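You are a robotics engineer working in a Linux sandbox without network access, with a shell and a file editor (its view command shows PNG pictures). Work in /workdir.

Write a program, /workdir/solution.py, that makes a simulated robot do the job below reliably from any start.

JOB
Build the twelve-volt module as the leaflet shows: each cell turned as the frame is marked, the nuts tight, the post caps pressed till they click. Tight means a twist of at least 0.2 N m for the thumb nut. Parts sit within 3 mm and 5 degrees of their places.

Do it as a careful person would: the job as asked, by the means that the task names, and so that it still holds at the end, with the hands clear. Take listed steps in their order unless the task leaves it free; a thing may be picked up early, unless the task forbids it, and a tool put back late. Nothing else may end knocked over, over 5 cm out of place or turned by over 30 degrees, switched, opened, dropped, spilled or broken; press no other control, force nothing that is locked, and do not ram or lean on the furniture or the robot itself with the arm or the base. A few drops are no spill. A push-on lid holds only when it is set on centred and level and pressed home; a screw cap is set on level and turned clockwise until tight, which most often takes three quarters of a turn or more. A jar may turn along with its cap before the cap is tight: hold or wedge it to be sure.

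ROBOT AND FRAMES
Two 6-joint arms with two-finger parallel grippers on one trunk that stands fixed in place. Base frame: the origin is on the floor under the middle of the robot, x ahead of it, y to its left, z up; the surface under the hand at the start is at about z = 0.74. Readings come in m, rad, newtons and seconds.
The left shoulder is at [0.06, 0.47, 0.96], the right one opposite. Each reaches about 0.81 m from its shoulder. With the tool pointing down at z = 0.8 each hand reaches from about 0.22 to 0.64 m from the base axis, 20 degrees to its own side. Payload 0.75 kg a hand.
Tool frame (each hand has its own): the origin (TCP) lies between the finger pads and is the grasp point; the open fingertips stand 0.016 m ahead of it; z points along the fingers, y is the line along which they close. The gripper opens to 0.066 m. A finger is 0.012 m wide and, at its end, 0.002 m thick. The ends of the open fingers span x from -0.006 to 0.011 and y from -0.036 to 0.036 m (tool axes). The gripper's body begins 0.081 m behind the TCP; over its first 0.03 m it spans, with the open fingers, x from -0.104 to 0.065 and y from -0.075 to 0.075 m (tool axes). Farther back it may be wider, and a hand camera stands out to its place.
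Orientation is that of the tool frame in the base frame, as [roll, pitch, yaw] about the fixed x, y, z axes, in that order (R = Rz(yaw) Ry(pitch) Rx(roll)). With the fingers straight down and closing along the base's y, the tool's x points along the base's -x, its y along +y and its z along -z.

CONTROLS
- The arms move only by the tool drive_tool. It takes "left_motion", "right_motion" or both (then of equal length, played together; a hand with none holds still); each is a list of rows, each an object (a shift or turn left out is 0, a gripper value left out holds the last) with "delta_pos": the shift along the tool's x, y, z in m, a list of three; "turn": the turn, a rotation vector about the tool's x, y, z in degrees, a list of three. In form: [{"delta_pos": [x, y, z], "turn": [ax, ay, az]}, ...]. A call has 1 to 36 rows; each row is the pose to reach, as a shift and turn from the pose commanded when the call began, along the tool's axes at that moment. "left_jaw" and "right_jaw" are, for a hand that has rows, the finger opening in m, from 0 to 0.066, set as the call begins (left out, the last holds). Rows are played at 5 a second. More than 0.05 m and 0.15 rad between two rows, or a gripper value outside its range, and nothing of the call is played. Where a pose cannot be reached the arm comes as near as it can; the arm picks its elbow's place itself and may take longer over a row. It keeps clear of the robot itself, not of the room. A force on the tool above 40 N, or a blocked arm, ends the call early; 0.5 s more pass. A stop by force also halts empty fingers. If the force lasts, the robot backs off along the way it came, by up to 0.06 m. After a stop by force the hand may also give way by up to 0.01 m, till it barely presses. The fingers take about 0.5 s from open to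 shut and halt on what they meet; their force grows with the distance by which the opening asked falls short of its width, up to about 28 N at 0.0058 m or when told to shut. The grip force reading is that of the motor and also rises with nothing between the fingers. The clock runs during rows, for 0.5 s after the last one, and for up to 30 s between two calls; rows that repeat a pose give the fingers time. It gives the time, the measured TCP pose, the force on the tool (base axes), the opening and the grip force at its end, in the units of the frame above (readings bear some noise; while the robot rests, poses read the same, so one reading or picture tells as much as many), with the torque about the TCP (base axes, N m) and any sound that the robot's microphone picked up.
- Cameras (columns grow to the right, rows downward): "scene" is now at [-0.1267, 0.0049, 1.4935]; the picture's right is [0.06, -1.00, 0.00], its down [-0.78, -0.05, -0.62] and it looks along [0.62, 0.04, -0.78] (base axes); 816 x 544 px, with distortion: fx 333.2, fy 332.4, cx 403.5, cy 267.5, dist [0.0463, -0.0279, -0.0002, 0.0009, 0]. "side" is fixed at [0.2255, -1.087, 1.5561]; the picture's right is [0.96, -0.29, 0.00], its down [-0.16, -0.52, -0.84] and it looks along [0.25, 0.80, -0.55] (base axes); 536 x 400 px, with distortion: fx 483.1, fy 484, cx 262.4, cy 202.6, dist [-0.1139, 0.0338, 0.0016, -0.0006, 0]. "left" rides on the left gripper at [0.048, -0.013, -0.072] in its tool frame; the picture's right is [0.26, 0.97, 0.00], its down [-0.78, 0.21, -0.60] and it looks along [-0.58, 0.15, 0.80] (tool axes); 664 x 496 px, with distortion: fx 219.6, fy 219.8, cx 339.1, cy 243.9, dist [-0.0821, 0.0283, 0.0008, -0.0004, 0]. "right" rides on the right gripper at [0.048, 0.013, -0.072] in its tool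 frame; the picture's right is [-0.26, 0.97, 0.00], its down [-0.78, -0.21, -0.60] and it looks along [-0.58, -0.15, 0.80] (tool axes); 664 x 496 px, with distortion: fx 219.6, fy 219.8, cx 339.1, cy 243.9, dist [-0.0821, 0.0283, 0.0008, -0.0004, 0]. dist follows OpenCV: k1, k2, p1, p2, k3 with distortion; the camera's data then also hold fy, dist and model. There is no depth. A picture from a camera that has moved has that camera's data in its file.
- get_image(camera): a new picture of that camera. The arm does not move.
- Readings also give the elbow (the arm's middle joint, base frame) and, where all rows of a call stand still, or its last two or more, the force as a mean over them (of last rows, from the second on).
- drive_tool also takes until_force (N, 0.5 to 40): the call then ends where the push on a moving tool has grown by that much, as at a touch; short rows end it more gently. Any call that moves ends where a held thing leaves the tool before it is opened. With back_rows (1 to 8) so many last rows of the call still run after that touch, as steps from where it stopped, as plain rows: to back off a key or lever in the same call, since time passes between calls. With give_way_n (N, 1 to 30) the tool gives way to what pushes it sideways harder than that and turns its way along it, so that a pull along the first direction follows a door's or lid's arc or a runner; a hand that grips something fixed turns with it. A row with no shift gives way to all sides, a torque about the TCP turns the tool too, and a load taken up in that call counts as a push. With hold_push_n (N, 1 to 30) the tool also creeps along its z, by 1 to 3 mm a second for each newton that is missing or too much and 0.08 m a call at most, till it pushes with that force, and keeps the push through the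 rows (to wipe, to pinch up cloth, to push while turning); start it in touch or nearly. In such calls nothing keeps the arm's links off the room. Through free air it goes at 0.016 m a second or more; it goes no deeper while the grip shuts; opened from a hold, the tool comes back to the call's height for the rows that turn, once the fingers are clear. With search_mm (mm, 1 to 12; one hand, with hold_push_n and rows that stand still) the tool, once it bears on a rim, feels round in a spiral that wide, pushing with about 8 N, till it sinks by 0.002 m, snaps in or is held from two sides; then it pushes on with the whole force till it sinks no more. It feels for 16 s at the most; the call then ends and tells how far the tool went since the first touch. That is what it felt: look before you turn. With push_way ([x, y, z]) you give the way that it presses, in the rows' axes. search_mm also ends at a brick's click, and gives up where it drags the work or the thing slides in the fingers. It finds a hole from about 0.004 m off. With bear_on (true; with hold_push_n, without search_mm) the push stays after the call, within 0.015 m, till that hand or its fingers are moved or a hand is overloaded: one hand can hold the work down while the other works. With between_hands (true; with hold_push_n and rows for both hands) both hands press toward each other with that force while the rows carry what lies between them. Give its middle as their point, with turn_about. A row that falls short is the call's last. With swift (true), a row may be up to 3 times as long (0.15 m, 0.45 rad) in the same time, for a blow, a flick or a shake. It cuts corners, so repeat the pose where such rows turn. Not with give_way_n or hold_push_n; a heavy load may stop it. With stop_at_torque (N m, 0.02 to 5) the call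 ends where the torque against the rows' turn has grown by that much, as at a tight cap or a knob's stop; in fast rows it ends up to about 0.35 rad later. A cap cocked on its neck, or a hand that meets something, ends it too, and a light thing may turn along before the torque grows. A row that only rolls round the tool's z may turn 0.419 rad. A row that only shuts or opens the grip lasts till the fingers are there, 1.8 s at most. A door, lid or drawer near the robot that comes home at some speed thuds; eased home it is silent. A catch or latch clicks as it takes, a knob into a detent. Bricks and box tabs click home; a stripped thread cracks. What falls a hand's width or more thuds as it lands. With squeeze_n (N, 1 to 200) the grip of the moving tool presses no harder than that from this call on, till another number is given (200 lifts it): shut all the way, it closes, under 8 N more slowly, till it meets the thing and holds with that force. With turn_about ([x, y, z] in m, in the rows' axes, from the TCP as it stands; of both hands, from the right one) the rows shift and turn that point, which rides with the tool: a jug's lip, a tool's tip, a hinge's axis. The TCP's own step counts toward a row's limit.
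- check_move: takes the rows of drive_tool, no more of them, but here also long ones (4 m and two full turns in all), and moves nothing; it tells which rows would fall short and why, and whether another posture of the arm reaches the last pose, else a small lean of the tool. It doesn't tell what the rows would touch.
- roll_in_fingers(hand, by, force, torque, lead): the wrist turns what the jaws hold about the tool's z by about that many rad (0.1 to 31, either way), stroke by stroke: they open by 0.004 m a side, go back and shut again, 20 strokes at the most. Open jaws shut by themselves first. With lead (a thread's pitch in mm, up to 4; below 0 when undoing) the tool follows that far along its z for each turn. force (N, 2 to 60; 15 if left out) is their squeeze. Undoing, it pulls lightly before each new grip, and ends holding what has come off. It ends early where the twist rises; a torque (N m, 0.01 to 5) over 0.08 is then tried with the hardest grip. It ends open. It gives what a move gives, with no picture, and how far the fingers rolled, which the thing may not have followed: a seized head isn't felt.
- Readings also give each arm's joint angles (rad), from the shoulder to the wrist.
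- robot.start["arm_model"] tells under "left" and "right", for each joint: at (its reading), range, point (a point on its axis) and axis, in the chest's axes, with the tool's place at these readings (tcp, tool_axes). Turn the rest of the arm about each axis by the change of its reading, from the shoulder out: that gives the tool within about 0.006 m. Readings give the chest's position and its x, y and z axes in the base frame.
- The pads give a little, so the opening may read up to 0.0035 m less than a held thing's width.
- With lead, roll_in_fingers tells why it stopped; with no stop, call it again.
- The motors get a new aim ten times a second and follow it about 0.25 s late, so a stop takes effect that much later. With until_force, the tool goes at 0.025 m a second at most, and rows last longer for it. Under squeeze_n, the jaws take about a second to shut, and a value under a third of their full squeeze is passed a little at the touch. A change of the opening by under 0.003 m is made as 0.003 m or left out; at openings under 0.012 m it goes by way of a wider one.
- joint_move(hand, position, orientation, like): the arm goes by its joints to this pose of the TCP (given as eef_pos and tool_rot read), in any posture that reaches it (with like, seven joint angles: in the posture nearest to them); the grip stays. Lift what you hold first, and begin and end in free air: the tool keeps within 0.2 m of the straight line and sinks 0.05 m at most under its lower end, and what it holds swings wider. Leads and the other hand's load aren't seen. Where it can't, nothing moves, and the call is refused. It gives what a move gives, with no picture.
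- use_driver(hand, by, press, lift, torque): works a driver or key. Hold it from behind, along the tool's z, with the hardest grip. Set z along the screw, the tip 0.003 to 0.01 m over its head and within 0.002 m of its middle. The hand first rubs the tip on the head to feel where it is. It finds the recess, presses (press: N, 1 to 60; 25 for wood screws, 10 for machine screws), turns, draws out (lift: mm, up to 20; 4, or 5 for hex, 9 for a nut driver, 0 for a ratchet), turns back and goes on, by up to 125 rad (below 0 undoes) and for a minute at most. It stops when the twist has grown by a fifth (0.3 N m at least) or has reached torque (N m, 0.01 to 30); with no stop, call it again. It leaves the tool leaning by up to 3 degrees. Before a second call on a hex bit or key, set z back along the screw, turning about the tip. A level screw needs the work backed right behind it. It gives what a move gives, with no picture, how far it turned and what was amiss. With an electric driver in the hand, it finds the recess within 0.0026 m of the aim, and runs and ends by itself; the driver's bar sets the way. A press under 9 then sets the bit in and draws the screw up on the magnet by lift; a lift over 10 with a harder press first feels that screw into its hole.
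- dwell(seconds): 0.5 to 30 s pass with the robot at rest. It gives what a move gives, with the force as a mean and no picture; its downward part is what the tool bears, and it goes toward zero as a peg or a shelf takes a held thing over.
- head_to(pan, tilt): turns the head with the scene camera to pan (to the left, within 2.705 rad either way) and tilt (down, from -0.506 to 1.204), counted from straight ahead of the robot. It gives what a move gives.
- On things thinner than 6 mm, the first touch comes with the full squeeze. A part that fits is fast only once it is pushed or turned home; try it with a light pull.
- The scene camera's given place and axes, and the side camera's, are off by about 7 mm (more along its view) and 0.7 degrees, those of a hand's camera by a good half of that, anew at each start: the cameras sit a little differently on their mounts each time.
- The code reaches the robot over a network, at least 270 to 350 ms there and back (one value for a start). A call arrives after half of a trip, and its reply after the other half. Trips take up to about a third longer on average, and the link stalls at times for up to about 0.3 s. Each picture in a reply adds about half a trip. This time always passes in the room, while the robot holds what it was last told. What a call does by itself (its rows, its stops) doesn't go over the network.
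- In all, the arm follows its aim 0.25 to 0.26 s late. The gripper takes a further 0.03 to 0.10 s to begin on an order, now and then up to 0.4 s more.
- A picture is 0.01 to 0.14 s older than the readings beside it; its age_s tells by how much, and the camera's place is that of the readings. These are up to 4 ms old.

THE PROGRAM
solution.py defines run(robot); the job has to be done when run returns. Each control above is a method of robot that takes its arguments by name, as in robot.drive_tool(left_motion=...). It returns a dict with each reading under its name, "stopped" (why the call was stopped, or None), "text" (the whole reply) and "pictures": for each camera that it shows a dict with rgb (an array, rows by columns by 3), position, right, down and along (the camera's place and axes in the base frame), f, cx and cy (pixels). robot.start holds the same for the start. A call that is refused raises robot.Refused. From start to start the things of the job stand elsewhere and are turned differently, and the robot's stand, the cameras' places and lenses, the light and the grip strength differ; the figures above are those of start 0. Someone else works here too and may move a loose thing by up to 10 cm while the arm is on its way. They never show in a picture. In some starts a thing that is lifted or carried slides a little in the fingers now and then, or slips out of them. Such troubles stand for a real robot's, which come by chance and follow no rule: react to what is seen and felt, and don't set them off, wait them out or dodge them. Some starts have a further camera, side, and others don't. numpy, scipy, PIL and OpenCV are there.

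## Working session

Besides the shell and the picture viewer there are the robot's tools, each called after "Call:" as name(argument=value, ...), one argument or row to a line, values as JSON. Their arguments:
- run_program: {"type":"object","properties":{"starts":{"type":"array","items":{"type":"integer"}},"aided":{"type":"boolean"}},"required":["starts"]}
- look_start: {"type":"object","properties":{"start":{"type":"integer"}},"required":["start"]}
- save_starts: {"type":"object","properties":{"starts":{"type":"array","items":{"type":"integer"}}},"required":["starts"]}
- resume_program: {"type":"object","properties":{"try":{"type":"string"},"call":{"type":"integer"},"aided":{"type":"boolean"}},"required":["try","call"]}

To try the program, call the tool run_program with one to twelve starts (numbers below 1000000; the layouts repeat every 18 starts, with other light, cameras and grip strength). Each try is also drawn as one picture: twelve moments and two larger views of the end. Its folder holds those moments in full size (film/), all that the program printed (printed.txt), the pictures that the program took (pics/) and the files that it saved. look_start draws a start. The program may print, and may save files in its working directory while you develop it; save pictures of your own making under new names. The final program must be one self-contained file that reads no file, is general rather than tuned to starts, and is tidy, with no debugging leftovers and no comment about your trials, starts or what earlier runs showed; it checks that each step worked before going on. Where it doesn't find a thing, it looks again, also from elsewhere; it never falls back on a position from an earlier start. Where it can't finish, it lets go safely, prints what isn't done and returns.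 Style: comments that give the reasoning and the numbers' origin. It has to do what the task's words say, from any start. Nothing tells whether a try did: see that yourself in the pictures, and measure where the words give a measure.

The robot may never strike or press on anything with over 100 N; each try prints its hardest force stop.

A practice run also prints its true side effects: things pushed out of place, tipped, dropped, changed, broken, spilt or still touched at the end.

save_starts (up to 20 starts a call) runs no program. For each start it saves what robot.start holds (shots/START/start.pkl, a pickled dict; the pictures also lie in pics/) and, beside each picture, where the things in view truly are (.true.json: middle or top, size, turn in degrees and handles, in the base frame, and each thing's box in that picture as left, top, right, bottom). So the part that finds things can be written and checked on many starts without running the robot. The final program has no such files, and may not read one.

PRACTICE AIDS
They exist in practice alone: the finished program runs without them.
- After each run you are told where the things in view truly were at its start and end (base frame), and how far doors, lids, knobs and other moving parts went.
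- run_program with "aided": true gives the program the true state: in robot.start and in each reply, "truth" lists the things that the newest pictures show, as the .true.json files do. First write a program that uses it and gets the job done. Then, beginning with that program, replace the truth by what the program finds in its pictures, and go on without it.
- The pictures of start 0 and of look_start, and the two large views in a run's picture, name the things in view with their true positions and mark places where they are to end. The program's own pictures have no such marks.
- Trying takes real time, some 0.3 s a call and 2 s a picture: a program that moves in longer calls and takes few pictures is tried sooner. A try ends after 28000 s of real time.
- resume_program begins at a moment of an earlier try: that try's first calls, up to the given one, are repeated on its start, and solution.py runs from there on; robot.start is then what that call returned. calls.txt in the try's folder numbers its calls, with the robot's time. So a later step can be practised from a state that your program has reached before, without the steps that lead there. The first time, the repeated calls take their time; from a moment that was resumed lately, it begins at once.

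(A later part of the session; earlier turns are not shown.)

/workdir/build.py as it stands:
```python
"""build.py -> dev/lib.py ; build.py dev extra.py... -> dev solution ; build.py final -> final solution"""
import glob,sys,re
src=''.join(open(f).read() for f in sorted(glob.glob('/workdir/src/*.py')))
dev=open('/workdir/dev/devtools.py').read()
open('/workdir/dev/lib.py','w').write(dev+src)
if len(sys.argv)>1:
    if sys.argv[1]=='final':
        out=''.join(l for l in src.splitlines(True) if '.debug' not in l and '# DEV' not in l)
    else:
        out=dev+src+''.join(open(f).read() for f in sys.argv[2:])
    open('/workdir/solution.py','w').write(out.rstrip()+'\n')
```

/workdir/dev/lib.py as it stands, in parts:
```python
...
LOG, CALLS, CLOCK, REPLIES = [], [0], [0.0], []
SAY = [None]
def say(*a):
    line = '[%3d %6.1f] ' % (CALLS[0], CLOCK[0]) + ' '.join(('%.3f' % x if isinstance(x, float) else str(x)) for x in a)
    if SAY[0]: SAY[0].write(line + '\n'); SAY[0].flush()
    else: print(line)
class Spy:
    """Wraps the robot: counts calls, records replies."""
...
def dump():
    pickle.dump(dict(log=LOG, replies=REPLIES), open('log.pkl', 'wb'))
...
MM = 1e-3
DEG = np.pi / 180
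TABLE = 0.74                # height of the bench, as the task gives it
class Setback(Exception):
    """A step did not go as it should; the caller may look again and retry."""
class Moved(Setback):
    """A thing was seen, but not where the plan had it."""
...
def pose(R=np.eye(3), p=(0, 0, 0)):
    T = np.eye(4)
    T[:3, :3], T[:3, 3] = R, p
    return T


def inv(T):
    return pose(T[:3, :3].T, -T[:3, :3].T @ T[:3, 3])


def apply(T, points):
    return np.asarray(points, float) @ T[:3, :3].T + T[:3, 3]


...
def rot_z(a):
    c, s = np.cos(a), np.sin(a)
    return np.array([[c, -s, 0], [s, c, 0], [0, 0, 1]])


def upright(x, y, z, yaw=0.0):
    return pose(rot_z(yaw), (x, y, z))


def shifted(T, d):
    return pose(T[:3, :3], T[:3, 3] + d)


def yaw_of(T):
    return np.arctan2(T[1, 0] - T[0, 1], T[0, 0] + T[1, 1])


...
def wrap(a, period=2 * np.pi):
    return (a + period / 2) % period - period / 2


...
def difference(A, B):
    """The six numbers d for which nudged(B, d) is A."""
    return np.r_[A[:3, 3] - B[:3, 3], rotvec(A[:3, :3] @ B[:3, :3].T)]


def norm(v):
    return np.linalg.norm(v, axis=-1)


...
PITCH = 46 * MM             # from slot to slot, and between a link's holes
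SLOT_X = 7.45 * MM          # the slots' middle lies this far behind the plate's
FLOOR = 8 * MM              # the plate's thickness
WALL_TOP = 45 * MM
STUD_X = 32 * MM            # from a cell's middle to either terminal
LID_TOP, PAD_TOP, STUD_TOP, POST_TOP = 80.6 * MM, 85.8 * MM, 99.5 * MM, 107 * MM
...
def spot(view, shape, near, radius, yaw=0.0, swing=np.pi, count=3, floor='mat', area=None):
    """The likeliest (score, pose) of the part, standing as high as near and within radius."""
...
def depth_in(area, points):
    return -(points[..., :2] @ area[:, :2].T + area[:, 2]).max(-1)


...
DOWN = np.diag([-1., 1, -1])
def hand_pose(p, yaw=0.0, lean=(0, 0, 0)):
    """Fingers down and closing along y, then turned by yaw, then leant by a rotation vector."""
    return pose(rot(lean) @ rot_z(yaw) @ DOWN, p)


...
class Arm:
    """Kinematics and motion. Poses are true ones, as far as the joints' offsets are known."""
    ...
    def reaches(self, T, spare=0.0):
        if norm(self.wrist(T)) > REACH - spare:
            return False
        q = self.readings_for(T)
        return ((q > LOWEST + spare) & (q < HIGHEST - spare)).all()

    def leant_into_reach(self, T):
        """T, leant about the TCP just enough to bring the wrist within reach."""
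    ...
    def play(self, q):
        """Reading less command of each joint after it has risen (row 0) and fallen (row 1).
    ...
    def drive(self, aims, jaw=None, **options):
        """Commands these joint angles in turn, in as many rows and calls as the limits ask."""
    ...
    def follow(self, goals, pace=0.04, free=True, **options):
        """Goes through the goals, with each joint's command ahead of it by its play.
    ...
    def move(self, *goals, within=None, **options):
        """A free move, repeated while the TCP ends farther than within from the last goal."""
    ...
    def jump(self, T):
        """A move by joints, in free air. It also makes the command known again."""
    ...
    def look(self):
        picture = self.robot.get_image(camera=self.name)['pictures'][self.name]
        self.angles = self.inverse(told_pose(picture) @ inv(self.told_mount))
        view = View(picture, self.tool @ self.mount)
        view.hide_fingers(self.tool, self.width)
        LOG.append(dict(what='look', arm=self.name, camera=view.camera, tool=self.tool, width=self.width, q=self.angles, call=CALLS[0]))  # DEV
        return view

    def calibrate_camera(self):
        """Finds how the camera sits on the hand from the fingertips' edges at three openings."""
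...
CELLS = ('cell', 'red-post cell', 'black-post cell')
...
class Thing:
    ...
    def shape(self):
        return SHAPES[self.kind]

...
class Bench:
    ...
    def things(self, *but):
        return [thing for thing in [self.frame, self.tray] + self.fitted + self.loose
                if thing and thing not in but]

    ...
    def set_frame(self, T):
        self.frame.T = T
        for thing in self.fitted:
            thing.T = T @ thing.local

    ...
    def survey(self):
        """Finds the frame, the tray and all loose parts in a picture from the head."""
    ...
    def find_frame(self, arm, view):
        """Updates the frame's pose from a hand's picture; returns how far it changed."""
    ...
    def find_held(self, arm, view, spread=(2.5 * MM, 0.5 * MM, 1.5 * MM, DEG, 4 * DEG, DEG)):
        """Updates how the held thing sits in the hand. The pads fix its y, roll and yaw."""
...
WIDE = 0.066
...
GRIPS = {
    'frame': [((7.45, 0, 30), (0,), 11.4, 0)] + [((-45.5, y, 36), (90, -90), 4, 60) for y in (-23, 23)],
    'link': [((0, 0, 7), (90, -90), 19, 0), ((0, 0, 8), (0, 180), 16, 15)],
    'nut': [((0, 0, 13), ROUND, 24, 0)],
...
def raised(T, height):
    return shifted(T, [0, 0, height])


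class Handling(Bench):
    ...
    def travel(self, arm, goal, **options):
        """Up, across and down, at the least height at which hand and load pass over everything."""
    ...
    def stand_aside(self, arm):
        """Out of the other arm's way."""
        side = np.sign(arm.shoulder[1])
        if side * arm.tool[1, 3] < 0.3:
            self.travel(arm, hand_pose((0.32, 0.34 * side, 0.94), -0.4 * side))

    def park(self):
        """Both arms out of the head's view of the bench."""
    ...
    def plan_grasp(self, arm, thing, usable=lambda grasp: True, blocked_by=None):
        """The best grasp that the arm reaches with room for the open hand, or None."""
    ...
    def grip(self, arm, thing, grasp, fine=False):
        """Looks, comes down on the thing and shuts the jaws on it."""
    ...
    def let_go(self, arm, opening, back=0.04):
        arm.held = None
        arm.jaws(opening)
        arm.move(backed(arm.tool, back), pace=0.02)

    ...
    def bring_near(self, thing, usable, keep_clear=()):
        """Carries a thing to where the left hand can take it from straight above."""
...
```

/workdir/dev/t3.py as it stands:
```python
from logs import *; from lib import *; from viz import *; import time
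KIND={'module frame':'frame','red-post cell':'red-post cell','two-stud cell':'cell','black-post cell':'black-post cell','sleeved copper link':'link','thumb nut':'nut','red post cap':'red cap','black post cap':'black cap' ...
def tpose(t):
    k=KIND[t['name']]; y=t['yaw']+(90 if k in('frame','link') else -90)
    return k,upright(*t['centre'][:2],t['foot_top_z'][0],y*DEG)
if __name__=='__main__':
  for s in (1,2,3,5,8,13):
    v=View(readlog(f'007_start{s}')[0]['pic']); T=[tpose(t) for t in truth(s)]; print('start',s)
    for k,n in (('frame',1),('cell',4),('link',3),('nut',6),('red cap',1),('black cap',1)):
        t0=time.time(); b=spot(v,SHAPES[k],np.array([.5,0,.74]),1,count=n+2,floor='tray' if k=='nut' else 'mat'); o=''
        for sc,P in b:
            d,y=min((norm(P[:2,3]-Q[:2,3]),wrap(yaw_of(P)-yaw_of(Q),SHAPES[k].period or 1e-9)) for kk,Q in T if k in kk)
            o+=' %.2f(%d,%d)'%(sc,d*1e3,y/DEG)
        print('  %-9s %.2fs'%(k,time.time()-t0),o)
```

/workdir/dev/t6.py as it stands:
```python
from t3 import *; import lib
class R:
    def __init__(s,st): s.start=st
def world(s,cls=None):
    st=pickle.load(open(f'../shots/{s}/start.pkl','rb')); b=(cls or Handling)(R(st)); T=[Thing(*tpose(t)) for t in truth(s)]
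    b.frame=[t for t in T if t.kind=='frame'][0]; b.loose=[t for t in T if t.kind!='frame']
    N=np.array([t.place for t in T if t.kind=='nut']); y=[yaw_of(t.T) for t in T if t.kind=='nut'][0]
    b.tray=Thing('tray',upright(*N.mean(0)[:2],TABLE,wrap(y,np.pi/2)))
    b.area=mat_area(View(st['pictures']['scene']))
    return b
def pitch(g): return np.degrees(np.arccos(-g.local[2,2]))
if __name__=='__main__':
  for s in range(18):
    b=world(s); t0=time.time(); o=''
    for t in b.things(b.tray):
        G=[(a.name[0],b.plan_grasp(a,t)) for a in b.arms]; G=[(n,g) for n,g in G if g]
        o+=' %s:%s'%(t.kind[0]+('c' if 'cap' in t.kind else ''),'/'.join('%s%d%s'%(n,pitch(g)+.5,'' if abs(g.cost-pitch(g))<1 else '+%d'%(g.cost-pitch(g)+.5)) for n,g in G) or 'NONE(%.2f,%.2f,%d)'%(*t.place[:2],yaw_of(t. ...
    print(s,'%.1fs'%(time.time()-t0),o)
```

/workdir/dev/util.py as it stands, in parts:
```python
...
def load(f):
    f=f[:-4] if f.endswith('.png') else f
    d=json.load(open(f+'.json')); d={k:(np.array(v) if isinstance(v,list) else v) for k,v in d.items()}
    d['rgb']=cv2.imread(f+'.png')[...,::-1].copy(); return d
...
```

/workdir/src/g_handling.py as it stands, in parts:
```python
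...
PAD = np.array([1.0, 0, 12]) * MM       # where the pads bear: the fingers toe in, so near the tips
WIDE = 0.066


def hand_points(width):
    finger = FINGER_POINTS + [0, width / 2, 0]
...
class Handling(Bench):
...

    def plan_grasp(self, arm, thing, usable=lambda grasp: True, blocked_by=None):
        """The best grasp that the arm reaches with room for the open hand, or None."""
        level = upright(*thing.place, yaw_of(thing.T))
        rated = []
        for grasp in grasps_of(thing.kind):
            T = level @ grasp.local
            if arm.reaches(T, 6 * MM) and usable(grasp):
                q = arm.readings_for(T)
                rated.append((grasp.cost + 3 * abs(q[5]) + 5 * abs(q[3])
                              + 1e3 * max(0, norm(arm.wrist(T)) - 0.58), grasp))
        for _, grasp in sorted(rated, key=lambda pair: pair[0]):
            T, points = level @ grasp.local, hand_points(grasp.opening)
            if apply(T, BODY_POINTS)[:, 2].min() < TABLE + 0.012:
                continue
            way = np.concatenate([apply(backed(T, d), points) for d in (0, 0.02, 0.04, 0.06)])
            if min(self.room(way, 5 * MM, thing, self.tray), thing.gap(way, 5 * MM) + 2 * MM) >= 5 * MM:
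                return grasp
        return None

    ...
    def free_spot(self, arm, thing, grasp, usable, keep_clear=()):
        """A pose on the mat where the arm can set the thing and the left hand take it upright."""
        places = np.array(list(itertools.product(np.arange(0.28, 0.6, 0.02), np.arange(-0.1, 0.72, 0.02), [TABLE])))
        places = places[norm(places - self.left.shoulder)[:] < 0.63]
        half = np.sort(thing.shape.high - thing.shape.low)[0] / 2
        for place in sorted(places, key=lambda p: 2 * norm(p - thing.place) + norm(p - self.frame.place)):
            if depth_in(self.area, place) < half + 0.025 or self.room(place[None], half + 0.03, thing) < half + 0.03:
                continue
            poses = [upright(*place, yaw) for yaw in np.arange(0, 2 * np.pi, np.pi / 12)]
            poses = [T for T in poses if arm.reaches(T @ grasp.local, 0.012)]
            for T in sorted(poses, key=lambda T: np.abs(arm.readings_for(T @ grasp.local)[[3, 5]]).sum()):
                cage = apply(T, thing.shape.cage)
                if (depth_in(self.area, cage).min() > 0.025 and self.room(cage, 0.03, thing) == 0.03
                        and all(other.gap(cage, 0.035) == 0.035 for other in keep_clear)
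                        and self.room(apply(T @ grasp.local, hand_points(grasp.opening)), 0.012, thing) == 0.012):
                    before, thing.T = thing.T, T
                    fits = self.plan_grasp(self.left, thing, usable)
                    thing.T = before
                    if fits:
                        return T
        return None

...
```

```bash
cd /workdir && python3 - <<'E'
p='/workdir/src/g_handling.py'; s=open(p).read()
s=s.replace("""[((7.45, 0, 30), (0,), 11.4, 0)] + [((-45.5, y, 36), (90, -90), 4, 60) for y in (-23, 23)],""","""[((7.45, 0, 30), (0,), 11.4, 0)]
    + [((-45.5, y, 36), (90, -90), 4, 60 + abs(y)) for y in (-64, -18, 18, 64)],""")
open(p,'w').write(s)
E
cat > src/h_job.py <<'E'
# ------------------------------------------------------------------ the job

# The parts' places on the frame, in the leaflet's order. The marked strip reads + - + - from
# the left, and each cell has that terminal towards it, so the posts end up at the front corners.
SLOTS = (1.5 * PITCH, 0.5 * PITCH, -0.5 * PITCH, -1.5 * PITCH)
NEAR, FAR = SLOT_X - STUD_X, SLOT_X + STUD_X
LINKS = ((FAR, PITCH), (NEAR, 0), (FAR, -PITCH))
TAB = 1.5 * MM
STEPS = (
    [(kind, upright(SLOT_X, y, FLOOR, yaw)) for kind, y, yaw in
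     zip(('red-post cell', 'cell', 'cell', 'black-post cell'), SLOTS, (np.pi, 0, np.pi, 0))]
    + [('link', upright(x, y, FLOOR + PAD_TOP)) for x, y in LINKS]
    + [('nut', upright(x, y + side * PITCH / 2, FLOOR + PAD_TOP + TAB)) for x, y in LINKS for side in (1, -1)]
    + [('red cap', upright(NEAR, SLOTS[0], FLOOR + PAD_TOP)), ('black cap', upright(NEAR, SLOTS[3], FLOOR + PAD_TOP))])
# How far above its seat a part first meets what guides it: the slot's rim, a stud or a post.
ENTRY = {**dict.fromkeys(CELLS, WALL_TOP - FLOOR), 'link': STUD_TOP - PAD_TOP, 'nut': STUD_TOP - PAD_TOP - TAB,
         **dict.fromkeys(('red cap', 'black cap'), POST_TOP - PAD_TOP)}


def from_above(grasp):
    """Whether a grasp is the plain upright one, with which a part can be fitted."""
    return grasp.cost == 0


class Job(Handling):

    def prepare(self):
        """Finds the things, and lets each hand learn its own errors on the frame."""
        self.park()
        self.robot.head_to(pan=0.0, tilt=0.87)
        self.survey()
        if not self.frame:
            raise Setback('the frame is not to be seen')
        from_head = self.frame.place
        for arm in self.arms:
            side = np.sign(arm.shoulder[1])
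            # Leant back a little, the camera has plain mat behind the fingertips.
            arm.jump(hand_pose((0.36, 0.3 * side, 0.95), lean=(0, 10 * DEG, 0)))
            arm.calibrate_camera()
            # Views from three sides and slants tell the six joints' offsets apart.
            for ahead, aside, height, yaw, slant in ((-0.1, 0.08, 0.17, -35, 20), (-0.03, 0.1, 0.16, -85, 15),
                                                     (-0.13, 0.02, 0.14, 15, 25)):
                place = self.frame.place + [ahead, side * aside, height]
                place -= (place - arm.shoulder) * [1, 1, 0] * max(0, 1 - 0.68 / norm((place - arm.shoulder)[:2]))
                lean = rot_z(side * yaw * DEG) @ [0, -slant * DEG, 0]
                self.travel(arm, arm.leant_into_reach(hand_pose(place, side * yaw * DEG, lean)), jaw=WIDE)
                self.find_frame(arm, arm.look())
            self.stand_aside(arm)
        say('offsets', self.left.offsets * 1e3, self.right.offsets * 1e3, np.sqrt(np.diag(self.belief)) * 1e3)  # DEV
        shift = (self.frame.place - from_head) * [1, 1, 0]
        say('shift', shift * 1e3)  # DEV
        # The head's camera is off by 2 cm at most; more means that the frame was moved meanwhile.
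        if norm(shift) < 0.03:
            self.scene_shift = shift
            self.area[:, 2] -= self.area[:, :2] @ shift[:2]
            for thing in self.things(self.frame):
                thing.T = shifted(thing.T, shift)

    # ---- the frame

    def workable(self, T, spare):
        """Whether the left hand can stand upright over every terminal of a frame at T."""
        return all(self.left.reaches(hand_pose(apply(T, (x, y, 0.155)), -1.0), spare)
                   for x in (NEAR, FAR) for y in SLOTS[::3])

    def plan_slide(self):
        """A way for the frame to a workable place, and the loose things that stand in it."""
        start, plans = upright(*self.frame.place[:2], TABLE, yaw_of(self.frame.T)), []
        box = self.frame.shape
        corners = np.array(list(itertools.product(*zip(box.low, box.high))))
        others = self.things(self.frame, *self.fitted)
        cages = [apply(inv(start), apply(thing.T, thing.shape.cage))[:, :2] for thing in others]

        def gaps(places):
            moves = (places - start[:3, 3]) @ start[:3, :2]
            return np.array([np.maximum(box.low[:2] - (cage - moves[:, None]), cage - moves[:, None] - box.high[:2]).max(2).min()
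                             for cage in cages])

        wanted = np.minimum(0.02, gaps(start[None, :3, 3]) - 3 * MM)
        for x, y in itertools.product(np.arange(0.33, 0.46, 0.015), np.arange(0.14, 0.3, 0.02)):
            goal = pose(start[:3, :3], (x, y, TABLE))
            # Its right side has to leave the strip free that both hands reach.
            outline = apply(goal, corners)
            if not self.workable(goal, 0.018) or outline[:, 1].min() < 0.025 or depth_in(self.area, outline).min() < 0.012:
                continue
            for via in ([], [(x, start[1, 3], TABLE)]):
                stops = np.array([start[:3, 3]] + via + [goal[:3, 3]])
                way = np.concatenate([np.linspace(a, b, int(norm(b - a) / 0.015) + 2) for a, b in zip(stops, stops[1:])])
                blocking = [thing for thing, tight in zip(others, gaps(way) < wanted) if tight]
                if self.tray not in blocking:
                    cost = norm(np.diff(stops, axis=0)).sum() + sum(0.3 if thing.kind in CELLS else 0.1 for thing in blocking)
                    plans.append((cost + 0.5 * abs(x - 0.38), [pose(start[:3, :3], p) for p in way], blocking))
        if not plans:
            raise Setback('there is no way to slide the frame within reach')
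        return min(plans, key=lambda plan: plan[0])[1:]

    def slide_frame(self):
        """Draws the frame to where the left hand reaches all of it; as it stands, no hand does."""
        for _ in range(8):
            if self.workable(self.frame.T, 6 * MM) and self.frame.place[1] > 0.1:
                return
            way, blocking = self.plan_slide()
            say('slide', self.frame.place * 1e3, '->', way[-1][:3, 3] * 1e3, len(way), [t.kind for t in blocking])  # DEV
            if blocking:
                self.bring_near(blocking[0], from_above, [Thing('frame', T) for T in way[::-2]])
                continue
            options = [(arm, self.plan_grasp(arm, self.frame)) for arm in self.arms]
            options = [(arm, grasp, list(itertools.takewhile(lambda T: arm.reaches(T @ grasp.local, 0.006), way)))
                       for arm, grasp in options if grasp]
            # Taken off its middle, the frame turns as it slides: so only far enough for a better hold.
            options = [(arm, grasp, part[:5] if grasp.width < 0.01 else part) for arm, grasp, part in options]
            if not options:
                raise Setback('neither hand gets at the frame')
            self.drag(*max(options, key=lambda option: len(option[2]) - option[1].cost / 100))
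        raise Setback('the frame does not come within reach')

    def drag(self, arm, grasp, way):
        say('drag', arm.name, grasp.cost, way[-1][:3, 3] * 1e3)  # DEV
        self.grip(arm, self.frame, grasp)
        goals = [T @ grasp.local for T in way[2::2] + way[-1:]]
        arm.follow(goals, pace=0.02, free=False)
        # The soft joints trail by some centimetres under the 15 to 20 N that it takes.
        lag = (goals[-1] - arm.tool)[:3, 3] * [1, 1, 0]
        say('   lag', difference(goals[-1], arm.tool) * [1e3, 1e3, 1e3, 57, 57, 57], arm.width)  # DEV
        if arm.reaches(shifted(goals[-1], lag)):
            arm.follow([shifted(goals[-1], lag)], pace=0.015, free=False)
        arm.drive([arm.angles - arm.play(arm.angles).mean(0)])
        say('   lag', difference(goals[-1], arm.tool) * [1e3, 1e3, 1e3, 57, 57, 57], arm.width)  # DEV
        T = arm.tool @ inv(grasp.local)
        self.set_frame(upright(*T[:2, 3], TABLE, yaw_of(T)))
        self.landmark = None
        self.let_go(arm, grasp.opening, 0.08)
        self.find_frame(arm, arm.look())

    # ---- the parts

    def fetch(self, kind, seat):
        """Ends with a part of this kind upright in the left hand."""
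        for _ in range(3):
            stock = [thing for thing in self.loose if thing.kind == kind]
            if not stock:
                raise Setback(f'no {kind} is to be seen')
            stock.sort(key=lambda thing: norm(thing.place - self.left.shoulder))
            for thing in stock:
                grasp = self.plan_grasp(self.left, thing, from_above)
                if grasp:
                    say('take', kind, thing.place * 1e3)  # DEV
                    return self.take(self.left, thing, grasp, fine=True), grasp
            self.bring_near(stock[0], from_above)
        raise Setback(f'the {kind} does not come within reach')

    def over(self, seat, height):
        """The tool's pose that holds the part this high over its seat."""
        thing = self.left.held
        T = self.frame.T @ raised(seat, height)
        # Where the part may be turned, the jaws close along the cells, clear of the links.
        turn = wrap(yaw_of(self.frame.T) - np.pi / 2 - yaw_of(pose((T @ inv(thing.local))[:3, :3] @ DOWN)))
        if thing.shape.period:
            turn = thing.shape.period * np.round(turn / thing.shape.period)
        return T @ upright(0, 0, 0, turn) @ inv(thing.local)

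    def line_up(self, seat):
        arm = self.left
        entry = ENTRY[arm.held.kind]
        self.travel(arm, self.over(seat, entry + 0.03))
        for k in range(6):
            view = arm.look()
            if self.find_frame(arm, view) > 0.02:
                raise Moved('the frame stands elsewhere')
            self.find_held(arm, view)
            goal = self.over(seat, entry + 7 * MM)
            miss = difference(arm.tool @ arm.held.local, goal @ arm.held.local)
            say('   line up', miss * [1e3, 1e3, 1e3, 57, 57, 57])  # DEV
            if k and norm(miss[:2]) < 1.0 * MM and norm(miss[3:]) < 1.0 * DEG:
                return
            arm.move(goal, pace=0.015)

    def height(self, seat):
        """How far the held part is over its seat."""
        return apply(inv(self.frame.T @ seat), (self.left.tool @ self.left.held.local)[:3, 3])[2]

    def fit(self, kind, seat):
        self.slide_frame()
        _, grasp = self.fetch(kind, seat)
        arm, thing = self.left, self.left.held
        self.line_up(seat)
        checkpoint(self, 'lined')  # DEV
        self.engage(seat, grasp)

    def engage(self, seat, grasp):
        arm, thing = self.left, self.left.held
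        reply = arm.follow([self.over(seat, -4 * MM)], pace=0.008, free=False)
        say('   down', self.height(seat) * 1e3, reply['left_force'], arm.width)  # DEV
        arm.look()
        thing.local = seat
        thing.T = self.frame.T @ seat
        self.fitted.append(thing)
        self.landmark = None
        self.let_go(arm, grasp.width + 5 * MM, 0.04)
        self.find_frame(arm, arm.look())


E
cat > dev/main1.py <<'E'
def snapshot(job):
    th=job.things()+[a.held for a in job.arms if a.held]
    ix=lambda t: None if t is None else th.index(t)
    return dict(things=[dict(t.__dict__) for t in th], frame=ix(job.frame), tray=ix(job.tray), loose=[ix(t) for t in job.loose], fitted=[ix(t) for t in job.fitted],
        job={k:v for k,v in job.__dict__.items() if k not in('robot','left','right','arms','frame','tray','loose','fitted')},
        arms=[({k:v for k,v in a.__dict__.items() if k not in('robot','held')},ix(a.held)) for a in job.arms], call=CALLS[0])
def restore(robot,d):
    job=Job.__new__(Job); job.robot=robot; job.__dict__.update(d['job']); th=[]
    for t in d['things']: x=Thing.__new__(Thing); x.__dict__.update(t); th.append(x)
    g=lambda i: None if i is None else th[i]
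    job.frame,job.tray,job.loose,job.fitted=g(d['frame']),g(d['tray']),[g(i) for i in d['loose']],[g(i) for i in d['fitted']]; arms=[]
    for a,h in d['arms']: x=Arm.__new__(Arm); x.__dict__.update(a); x.robot=robot; x.held=g(h); arms.append(x)
    job.left,job.right=job.arms=tuple(arms); CALLS[0]=d['call']
    return job
def checkpoint(job,tag):
    if not SAY[0]: return
    os.makedirs('ck',exist_ok=True); pickle.dump(snapshot(job),open('ck_%d.pkl'%CALLS[0],'wb')); say('CHECKPOINT',tag,len(job.fitted))
def truth_now(job,kinds=None):
    return [(t['name'][:9],t['centre'],t['yaw'],t['tilt']) for t in job.robot.truth or [] if not kinds or any(k in t['name'] for k in kinds)]
def harness(robot,body,resume=None):
    SAY[0]=open('say.txt','w'); spy=Spy(robot)
    try:
        job=restore(spy,pickle.load(open(resume,'rb'))) if resume else Job(spy)
        body(job); print('ended well at',CLOCK[0],CALLS[0])
    except BaseException as e:
        say(traceback.format_exc()); print('FAILED',repr(e)[:200],CLOCK[0],CALLS[0])
    dump()
E
cat > dev/exp2.py <<'E'
def body(job):
    job.prepare(); checkpoint(job,'prepared')
    for kind,seat in STEPS[:4]:
        for attempt in range(3):
            try:
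                job.fit(kind,seat); break
            except Moved as e:
                say('MOVED',e)
                if job.left.held: raise
        say('truth',truth_now(job,['cell','frame'])); checkpoint(job,'step')
def run(robot): harness(robot,body)
E
python3 build.py; cd dev; cat > t7.py <<'E'
from t6 import *
import lib,sys
out=[]
lib.say=lambda *a: None
class Dry(Job):
    def take(s,arm,thing,grasp,fine=False): s.loose.remove(thing); arm.held=thing; thing.local=inv(grasp.local); out.append('%s%d:%s'%(arm.name[0],pitch(grasp)+.5,thing.kind[:5]))
    def set_down(s,arm,spot,grasp): t=arm.held; arm.held=None; t.T=spot; s.loose.append(t); out[-1]+='>(%d,%d)'%tuple(spot[:2,3]*100)
    def drag(s,arm,grasp,way): s.set_frame(way[-1]); out.append('DRAG%s%d(%d,%d)'%(arm.name[0],pitch(grasp)+.5,*way[-1][:2,3]*100))
for s in map(int,sys.argv[1:]) if sys.argv[1:] else range(18):
    b=world(s,Dry); t0=time.time(); out.clear()
    b.area=np.array([[-1,0,.29 if s%2 else .25],[1,0,-.95],[0,1,-.62],[0,-1,-.7]])
    try:
        for kind,seat in STEPS:
            b.slide_frame(); b.fetch(kind,seat); t=b.left.held; b.left.held=None; t.local=seat; t.T=b.frame.T@seat; b.fitted.append(t); out.pop()
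    except Setback as e: out.append('FAIL '+str(e))
    print(s,'%.1fs'%(time.time()-t0),' '.join(o for o in out if not('nut' in o or 'link' in o) or 'FAIL' in o),set(o.split('>')[1] for o in out if '>' in o and ('nut' in o or 'link' in o)))
E
python3 t7.py
```

```text
0 6.9s l0:red c>(32,-3) l0:black>(44,32) DRAGl30(39,16) l25:red-p>(58,20) l25:black>(58,36) {'(38,-1)'}
1 5.8s l0:red c>(46,34) l10:black>(40,34) DRAGl45(40,16) {'(38,-1)'}
2 8.2s l0:cell>(52,30) l15:red c>(50,10) l35:black>(42,32) DRAGr25(36,5) DRAGl0(36,16) l45:red-p>(38,-1) l45:black>(58,20) {'(38,-1)'}
3 5.2s l0:red c>(40,32) l0:black>(34,32) DRAGl20(37,14) l55:red-p>(56,16) l10:cell>(58,32) {'(38,-1)', '(34,-3)'}
4 3.7s l0:red c>(36,-1) l0:black>(32,4) DRAGl20(53,7) DRAGl25(42,16) l25:red-p>(58,22) l30:cell>(58,30) l20:black>(58,38) {'(30,-3)', '(30,-6)'}
5 2.8s l0:red c>(40,0) l0:black>(34,22) DRAGl10(45,16) {'(34,-1)', '(34,-3)', '(34,2)', '(34,0)', '(36,30)'}
6 7.2s l30:red-p>(44,34) l0:cell>(50,42) l0:red c>(30,8) DRAGl25(51,1) DRAGl35(42,16) l10:cell>(58,26) {'(38,-1)', '(34,-3)'}
7 6.1s l0:cell>(44,34) l0:red c>(34,-1) l10:black>(34,32) DRAGl25(43,16) l25:red-p>(58,20) l25:cell>(58,26) FAIL neither hand gets at the link set()
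8 10.5s l0:red-p>(58,30) l0:black>(48,34) l10:black>(30,-1) DRAGr0(52,-11) DRAGr0(52,-11) DRAGr0(52,-11) DRAGr0(52,-11) DRAGr0(52,-11) FAIL the frame does not come within reach set()
9 6.6s l30:red c>(38,32) l0:black>(44,36) DRAGr45(42,7) DRAGl0(39,16) l20:red-p>(56,16) l20:black>(58,36) {'(38,-1)', '(40,0)'}
10 4.8s l35:red c>(50,8) l15:black>(50,14) DRAGr15(36,5) DRAGl0(36,16) l45:red-p>(38,-1) l25:cell>(58,20) {'(38,-1)', '(40,0)', '(34,-3)'}
11 12.7s l0:cell>(52,34) l0:black>(38,34) l15:red c>(58,20) l0:black>(56,42) DRAGr30(43,1) DRAGl10(40,16) l40:red-p>(38,-1) l20:cell>(58,28) {'(38,-1)'}
12 7.4s l0:red c>(38,32) l0:black>(46,34) DRAGl30(40,16) l25:cell>(58,26) {'(38,-1)', '(34,-3)'}
13 3.9s l10:red-p>(48,36) l0:black>(34,32) DRAGl30(43,16) l10:cell>(58,40) FAIL neither hand gets at the link set()
14 4.5s l0:red c>(30,8) l10:black>(30,0) DRAGl35(43,16) l20:red-p>(56,16) l10:black>(58,44) {'(38,-1)', '(40,0)'}
15 6.2s l0:red c>(48,34) l0:black>(38,32) DRAGl20(52,3) DRAGl30(42,16) l10:red-p>(58,20) {'(38,-1)'}
16 7.7s l0:red c>(48,28) l10:black>(44,32) DRAGl30(53,2) DRAGl30(36,14) l10:cell>(58,26) {'(38,-1)', '(34,-3)'}
17 4.9s l0:cell>(56,20) l0:red c>(36,32) DRAGr45(39,8) DRAGl0(39,16) l35:red-p>(54,38) l15:black>(58,28) r0:black>(40,0) {'(38,-1)', '(40,0)'}
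```

```bash
cd /workdir && python3 - <<'E'
p='/workdir/src/g_handling.py'; s=open(p).read()
s=s.replace("""usable=lambda grasp: True, blocked_by=None):""","""usable=lambda grasp: True, spare=6 * MM):""").replace("if arm.reaches(T, 6 * MM) and usable(grasp):","if usable(grasp) and arm.reaches(T, spare):")
a=s.index("        places = np.array(list(itertools.product(np.arange(0.28"); b=s.index("            if depth_in(self.area, place)")
s=s[:a]+"""        places = np.array(list(itertools.product(np.arange(0.28, 0.6, 0.02), np.arange(-0.1, 0.72, 0.02), [TABLE])))
        places = places[norm(places - self.left.shoulder) < 0.62]
        # The left hand keeps the spot free where the right one hands things over.
        if arm is self.left:
            places = places[norm(places - HANDOVER) > 0.14]
        wish = HANDOVER if arm is self.right else thing.place if thing.kind in CELLS else STORE
        half = (thing.shape.high - thing.shape.low)[:2].min() / 2
        for place in places[np.argsort(norm(places - wish))]:
"""+s[b:]
s=s.replace("fits = self.plan_grasp(self.left, thing, usable)","fits = self.plan_grasp(self.left, thing, usable, 0.018)")
s=s.replace("WIDE = 0.066\n","""WIDE = 0.066
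HANDOVER = np.array([0.33, -0.02, TABLE])   # both hands reach this from above
STORE = np.array([0.32, 0.36, TABLE])       # left of where the frame will stand
""")
open(p,'w').write(s)
p='/workdir/src/h_job.py'; s=open(p).read()
s=s.replace("""    def plan_slide(self):""","""    def plan_slide(self, direct):""")
s=s.replace("for via in ([], [(x, start[1, 3], TABLE)]):","for via in [[(x, start[1, 3], TABLE)]] + [[]] * direct:")
a=s.index("            way, blocking = self.plan_slide()"); b=s.index("            # Taken off its middle")
s=s[:a]+"""            grasps = [self.plan_grasp(arm, self.frame) for arm in self.arms]
            # If the right hand has to begin, the frame comes towards the robot first.
            way, blocking = self.plan_slide(direct=grasps[0] is not None)
            blocking += [thing for thing in self.loose if 'cap' in thing.kind and thing.place[1] < 0.1]
            say('slide', self.frame.place * 1e3, '->', way[-1][:3, 3] * 1e3, len(way), [t.kind for t in blocking])  # DEV
            if blocking:
                self.bring_near(blocking[0], from_above, [Thing('frame', T) for T in way[::-2]])
                continue
            options = [(arm, grasp, list(itertools.takewhile(lambda T: arm.reaches(T @ grasp.local, 0.006), way)))
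                       for arm, grasp in zip(self.arms, grasps) if grasp]
"""+s[b:]
s=s.replace("for _ in range(8):\n            if self.workable","for _ in range(12):\n            if self.workable")
open(p,'w').write(s)
E
python3 build.py; cd dev; python3 t7.py
```

```text
0 2.0s l0:red c>(32,36) l0:black>(36,40) DRAGl30(39,16) l25:red-p>(56,20) l25:black>(58,40) {'(32,-1)'}
1 1.5s l0:red c>(34,36) l10:black>(34,42) DRAGl45(40,16) {'(34,-1)'}
2 3.5s l0:cell>(52,30) l15:red c>(32,36) l35:black>(36,40) DRAGr25(36,5) DRAGl0(36,16) l45:red-p>(52,14) l45:black>(58,22) {'(32,-1)'}
3 1.3s l0:red c>(34,36) l0:black>(34,42) DRAGl20(37,14) l55:red-p>(54,16) l10:cell>(58,34) FAIL neither hand gets at the link set()
4 2.0s l0:red c>(32,36) l0:black>(36,32) DRAGl20(53,7) DRAGl25(42,16) l25:red-p>(58,22) l30:cell>(58,36) l20:black>(58,42) {'(32,-1)'}
5 1.1s l0:red c>(34,36) l0:black>(34,30) DRAGl10(45,16) {'(40,36)', '(34,-1)', '(34,42)'}
6 6.0s l30:red-p>(50,38) l0:cell>(40,36) l0:red c>(30,36) l0:black>(32,42) DRAGl25(51,1) DRAGl35(42,16) l10:cell>(58,26) {'(32,-1)'}
7 2.6s l0:cell>(46,36) l0:red c>(34,36) l10:black>(34,42) DRAGl25(43,16) l25:red-p>(58,22) l25:cell>(58,26) {'(34,-1)'}
8 5.9s l0:red-p>(30,12) l0:black>(54,32) l10:red c>(32,36) l10:black>(36,40) DRAGr0(43,-3) DRAGl25(42,16) l10:cell>(58,24) l30:cell>(58,22) {'(32,-1)'}
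9 1.7s l30:red c>(34,36) l0:black>(34,42) DRAGr45(42,7) DRAGl0(39,16) l20:red-p>(52,14) l20:black>(58,42) {'(36,-1)', '(34,-1)'}
10 2.0s l35:red c>(32,36) l15:black>(36,40) DRAGr15(36,5) DRAGl0(36,16) l45:red-p>(52,14) l25:cell>(58,22) {'(32,-1)'}
11 4.8s l0:cell>(50,34) l0:black>(58,40) l15:red c>(34,36) l0:black>(34,30) DRAGr30(43,1) DRAGl10(42,16) l40:red-p>(58,48) l20:cell>(58,26) {'(34,-1)'}
12 1.9s l0:red c>(32,36) l0:black>(36,40) DRAGl30(40,16) l25:cell>(58,28) {'(32,-1)'}
13 2.0s l10:red-p>(54,40) l0:black>(34,36) l0:red c>(34,42) DRAGl30(43,16) l10:cell>(58,44) {'(40,36)', '(34,-1)'}
14 2.0s l0:red c>(32,36) l10:black>(36,40) DRAGl35(43,16) l20:red-p>(48,34) l10:black>(58,48) {'(32,-1)'}
15 1.5s l0:red c>(34,36) l0:black>(34,42) DRAGl20(52,3) DRAGl30(42,16) l10:red-p>(48,34) {'(34,-1)'}
16 2.8s l0:red c>(32,36) l10:black>(36,32) DRAGl30(53,2) DRAGl30(36,14) l10:cell>(58,26) {'(32,-3)', '(32,-1)'}
17 2.0s l0:cell>(56,20) l0:red c>(34,36) FAIL neither hand gets at the black cap set()
```

```bash
cd /workdir && python3 - <<'E'
p='/workdir/src/g_handling.py'; s=open(p).read()
s=s.replace("""            places = places[norm(places - HANDOVER) > 0.14]
""","""            places = places[norm(places - HANDOVER) > 0.14]
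        else:
            keep_clear = ()
""").replace("half + 0.025","half + 0.018").replace("cage).min() > 0.025","cage).min() > 0.018")
open(p,'w').write(s)
p='/workdir/src/h_job.py'; s=open(p).read()
s=s.replace("outline[:, 1].min() < 0.025","outline[:, 1].min() < 0.04").replace("np.arange(0.14, 0.3, 0.02)","np.arange(0.16, 0.3, 0.01)")
open(p,'w').write(s)
E
python3 build.py dev dev/main1.py dev/exp2.py; cd dev; python3 t7.py | grep -c FAIL
```

```text
0
```

Call:
run_program(
  starts=[0,1,5],
  aided=true,
)

```text
start 0: the program ran to its end; ended at 127 s after 74 calls; force stops 1, the hardest at 40 N; side effects: wj prism is still touched; picture: runs/009_start0/film.png
truly, at the start (base frame, m): module frame middle [0.538, 0.013, 0.762], turned -97.0 degrees; red-post cell middle [0.657, 0.208, 0.793], turned -78.0 degrees; two-stud cell middle [0.573, 0.277, 0.79], turned 82.0 degrees; two-stud cell middle [0.585, 0.367, 0.79], turned -96.0 degrees; black-post cell middle [0.719, 0.408, 0.793], turned -74.0 degrees; sleeved copper link middle [0.649, -0.275, 0.747], turned -112.0 degrees; sleeved copper link middle [0.625, -0.39, 0.747], turned -76.0 degrees; sleeved copper link middle [0.438, -0.364, 0.747], turned -71.0 degrees; thumb nut middle [0.522, -0.168, 0.753], turned -89.0 degrees; thumb nut middle [0.522, -0.218, 0.753], turned -89.0 degrees; thumb nut middle [0.523, -0.268, 0.753], turned -89.0 degrees; thumb nut middle [0.574, -0.168, 0.753], turned -89.0 degrees; thumb nut middle [0.574, -0.218, 0.753], turned -89.0 degrees; thumb nut middle [0.575, -0.268, 0.753], turned -89.0 degrees; red post cap middle [0.403, 0.116, 0.753], turned -88.0 degrees; black post cap middle [0.39, 0.047, 0.753], turned -106.0 degrees
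truly, at the end (base frame, m): module frame middle [0.394, 0.17, 0.762], turned -98.0 degrees; red-post cell middle [0.646, 0.213, 0.794], turned -80.0 degrees; two-stud cell middle [0.573, 0.277, 0.79], turned 82.0 degrees; two-stud cell middle [0.585, 0.367, 0.79], turned -96.0 degrees; black-post cell middle [0.719, 0.408, 0.793], turned -74.0 degrees; sleeved copper link middle [0.649, -0.275, 0.747], turned -112.0 degrees; sleeved copper link middle [0.625, -0.39, 0.747], turned -76.0 degrees; sleeved copper link middle [0.438, -0.364, 0.747], turned -71.0 degrees; thumb nut middle [0.522, -0.168, 0.753], turned -89.0 degrees; thumb nut middle [0.522, -0.218, 0.753], turned -89.0 degrees; thumb nut middle [0.523, -0.268, 0.753], turned -89.0 degrees; thumb nut middle [0.574, -0.168, 0.753], turned -89.0 degrees; thumb nut middle [0.574, -0.218, 0.753], turned -89.0 degrees; thumb nut middle [0.575, -0.268, 0.753], turned -89.0 degrees; red post cap middle [0.322, 0.362, 0.753], turned -58.0 degrees; black post cap middle [0.362, 0.4, 0.753], turned -75.0 degrees
FAILED Setback('the left arm stopped: stopped in row 5 (left hand): the force on the tool passed its limit at 40 N (the readings are from after the stop); the commanded pose is now the measured one') 127.1 74

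start 1: the program ran to its end; ended at 136 s after 74 calls; force stops 1, the hardest at 48 N; side effects: wj prism is still touched; picture: runs/009_start1/film.png
truly, at the start (base frame, m): module frame middle [0.551, 0.003, 0.762], turned -91.0 degrees; red-post cell middle [0.565, 0.214, 0.793], turned -55.0 degrees; two-stud cell middle [0.584, 0.308, 0.79], turned 84.0 degrees; two-stud cell middle [0.62, 0.371, 0.79], turned -100.0 degrees; black-post cell middle [0.591, 0.453, 0.793], turned -91.0 degrees; sleeved copper link middle [0.656, -0.387, 0.747], turned -99.0 degrees; sleeved copper link middle [0.61, -0.242, 0.747], turned -90.0 degrees; sleeved copper link middle [0.417, -0.374, 0.747], turned -81.0 degrees; thumb nut middle [0.492, -0.172, 0.753], turned -97.0 degrees; thumb nut middle [0.486, -0.222, 0.753], turned -97.0 degrees; thumb nut middle [0.48, -0.272, 0.753], turned -97.0 degrees; thumb nut middle [0.543, -0.179, 0.753], turned -97.0 degrees; thumb nut middle [0.537, -0.228, 0.753], turned -97.0 degrees; thumb nut middle [0.531, -0.278, 0.753], turned -97.0 degrees; red post cap middle [0.424, 0.053, 0.753], turned -86.0 degrees; black post cap middle [0.387, -0.029, 0.753], turned -102.0 degrees
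truly, at the end (base frame, m): module frame middle [0.425, 0.165, 0.762], turned -93.0 degrees; red-post cell middle [0.552, 0.225, 0.819], turned -57.0 degrees; two-stud cell middle [0.584, 0.308, 0.79], turned 84.0 degrees; two-stud cell middle [0.62, 0.371, 0.79], turned -100.0 degrees; black-post cell middle [0.591, 0.453, 0.793], turned -91.0 degrees; sleeved copper link middle [0.656, -0.387, 0.747], turned -99.0 degrees; sleeved copper link middle [0.61, -0.242, 0.747], turned -90.0 degrees; sleeved copper link middle [0.417, -0.374, 0.747], turned -81.0 degrees; thumb nut middle [0.492, -0.172, 0.753], turned -97.0 degrees; thumb nut middle [0.486, -0.222, 0.753], turned -97.0 degrees; thumb nut middle [0.48, -0.272, 0.753], turned -97.0 degrees; thumb nut middle [0.543, -0.179, 0.753], turned -97.0 degrees; thumb nut middle [0.537, -0.228, 0.753], turned -97.0 degrees; thumb nut middle [0.531, -0.278, 0.753], turned -97.0 degrees; red post cap middle [0.32, 0.361, 0.753], turned -57.0 degrees; black post cap middle [0.359, 0.401, 0.753], turned 18.0 degrees
FAILED Setback('the left arm stopped: stopped in row 6 (left hand): the force on the tool passed its limit at 48 N (the readings are from after the stop); the commanded pose is now the measured one') 135.7 74

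start 5: the program ran to its end; ended at 157 s after 98 calls; force stops 0; side effects: wj prism is still touched; wj prism does not stay where it was left; picture: runs/009_start5/film.png
truly, at the start (base frame, m): module frame middle [0.554, 0.14, 0.762], turned -105.0 degrees; red-post cell middle [0.54, 0.314, 0.793], turned -85.0 degrees; two-stud cell middle [0.587, 0.389, 0.79], turned 108.0 degrees; two-stud cell middle [0.646, 0.472, 0.79], turned -88.0 degrees; black-post cell middle [0.485, 0.485, 0.793], turned -93.0 degrees; sleeved copper link middle [0.627, -0.154, 0.747], turned -72.0 degrees; sleeved copper link middle [0.636, -0.255, 0.747], turned -93.0 degrees; sleeved copper link middle [0.396, -0.178, 0.747], turned -52.0 degrees; thumb nut middle [0.495, -0.048, 0.753], turned -87.0 degrees; thumb nut middle [0.497, -0.098, 0.753], turned -87.0 degrees; thumb nut middle [0.5, -0.148, 0.753], turned -87.0 degrees; thumb nut middle [0.547, -0.046, 0.753], turned -87.0 degrees; thumb nut middle [0.549, -0.096, 0.753], turned -87.0 degrees; thumb nut middle [0.552, -0.146, 0.753], turned -87.0 degrees; red post cap middle [0.425, 0.022, 0.753], turned -78.0 degrees; black post cap middle [0.395, 0.158, 0.753], turned -64.0 degrees
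truly, at the end (base frame, m): module frame middle [0.458, 0.171, 0.762], turned -103.0 degrees; red-post cell middle [0.481, 0.236, 0.802], turned -103.0 degrees; two-stud cell middle [0.579, 0.392, 0.847], turned 108.0 degrees; two-stud cell middle [0.646, 0.472, 0.79], turned -88.0 degrees; black-post cell middle [0.485, 0.485, 0.793], turned -93.0 degrees; sleeved copper link middle [0.627, -0.154, 0.747], turned -72.0 degrees; sleeved copper link middle [0.636, -0.255, 0.747], turned -93.0 degrees; sleeved copper link middle [0.396, -0.178, 0.747], turned -52.0 degrees; thumb nut middle [0.495, -0.048, 0.753], turned -87.0 degrees; thumb nut middle [0.497, -0.098, 0.753], turned -87.0 degrees; thumb nut middle [0.5, -0.148, 0.753], turned -87.0 degrees; thumb nut middle [0.547, -0.046, 0.753], turned -87.0 degrees; thumb nut middle [0.549, -0.096, 0.753], turned -87.0 degrees; thumb nut middle [0.552, -0.146, 0.753], turned -87.0 degrees; red post cap middle [0.364, 0.399, 0.753], turned -36.0 degrees; black post cap middle [0.322, 0.357, 0.753], turned -49.0 degrees
FAILED Setback('the left arm stopped: stopped in row 6 (left hand): the arm was blocked; the commanded pose is now the measured one') 156.9 98
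```

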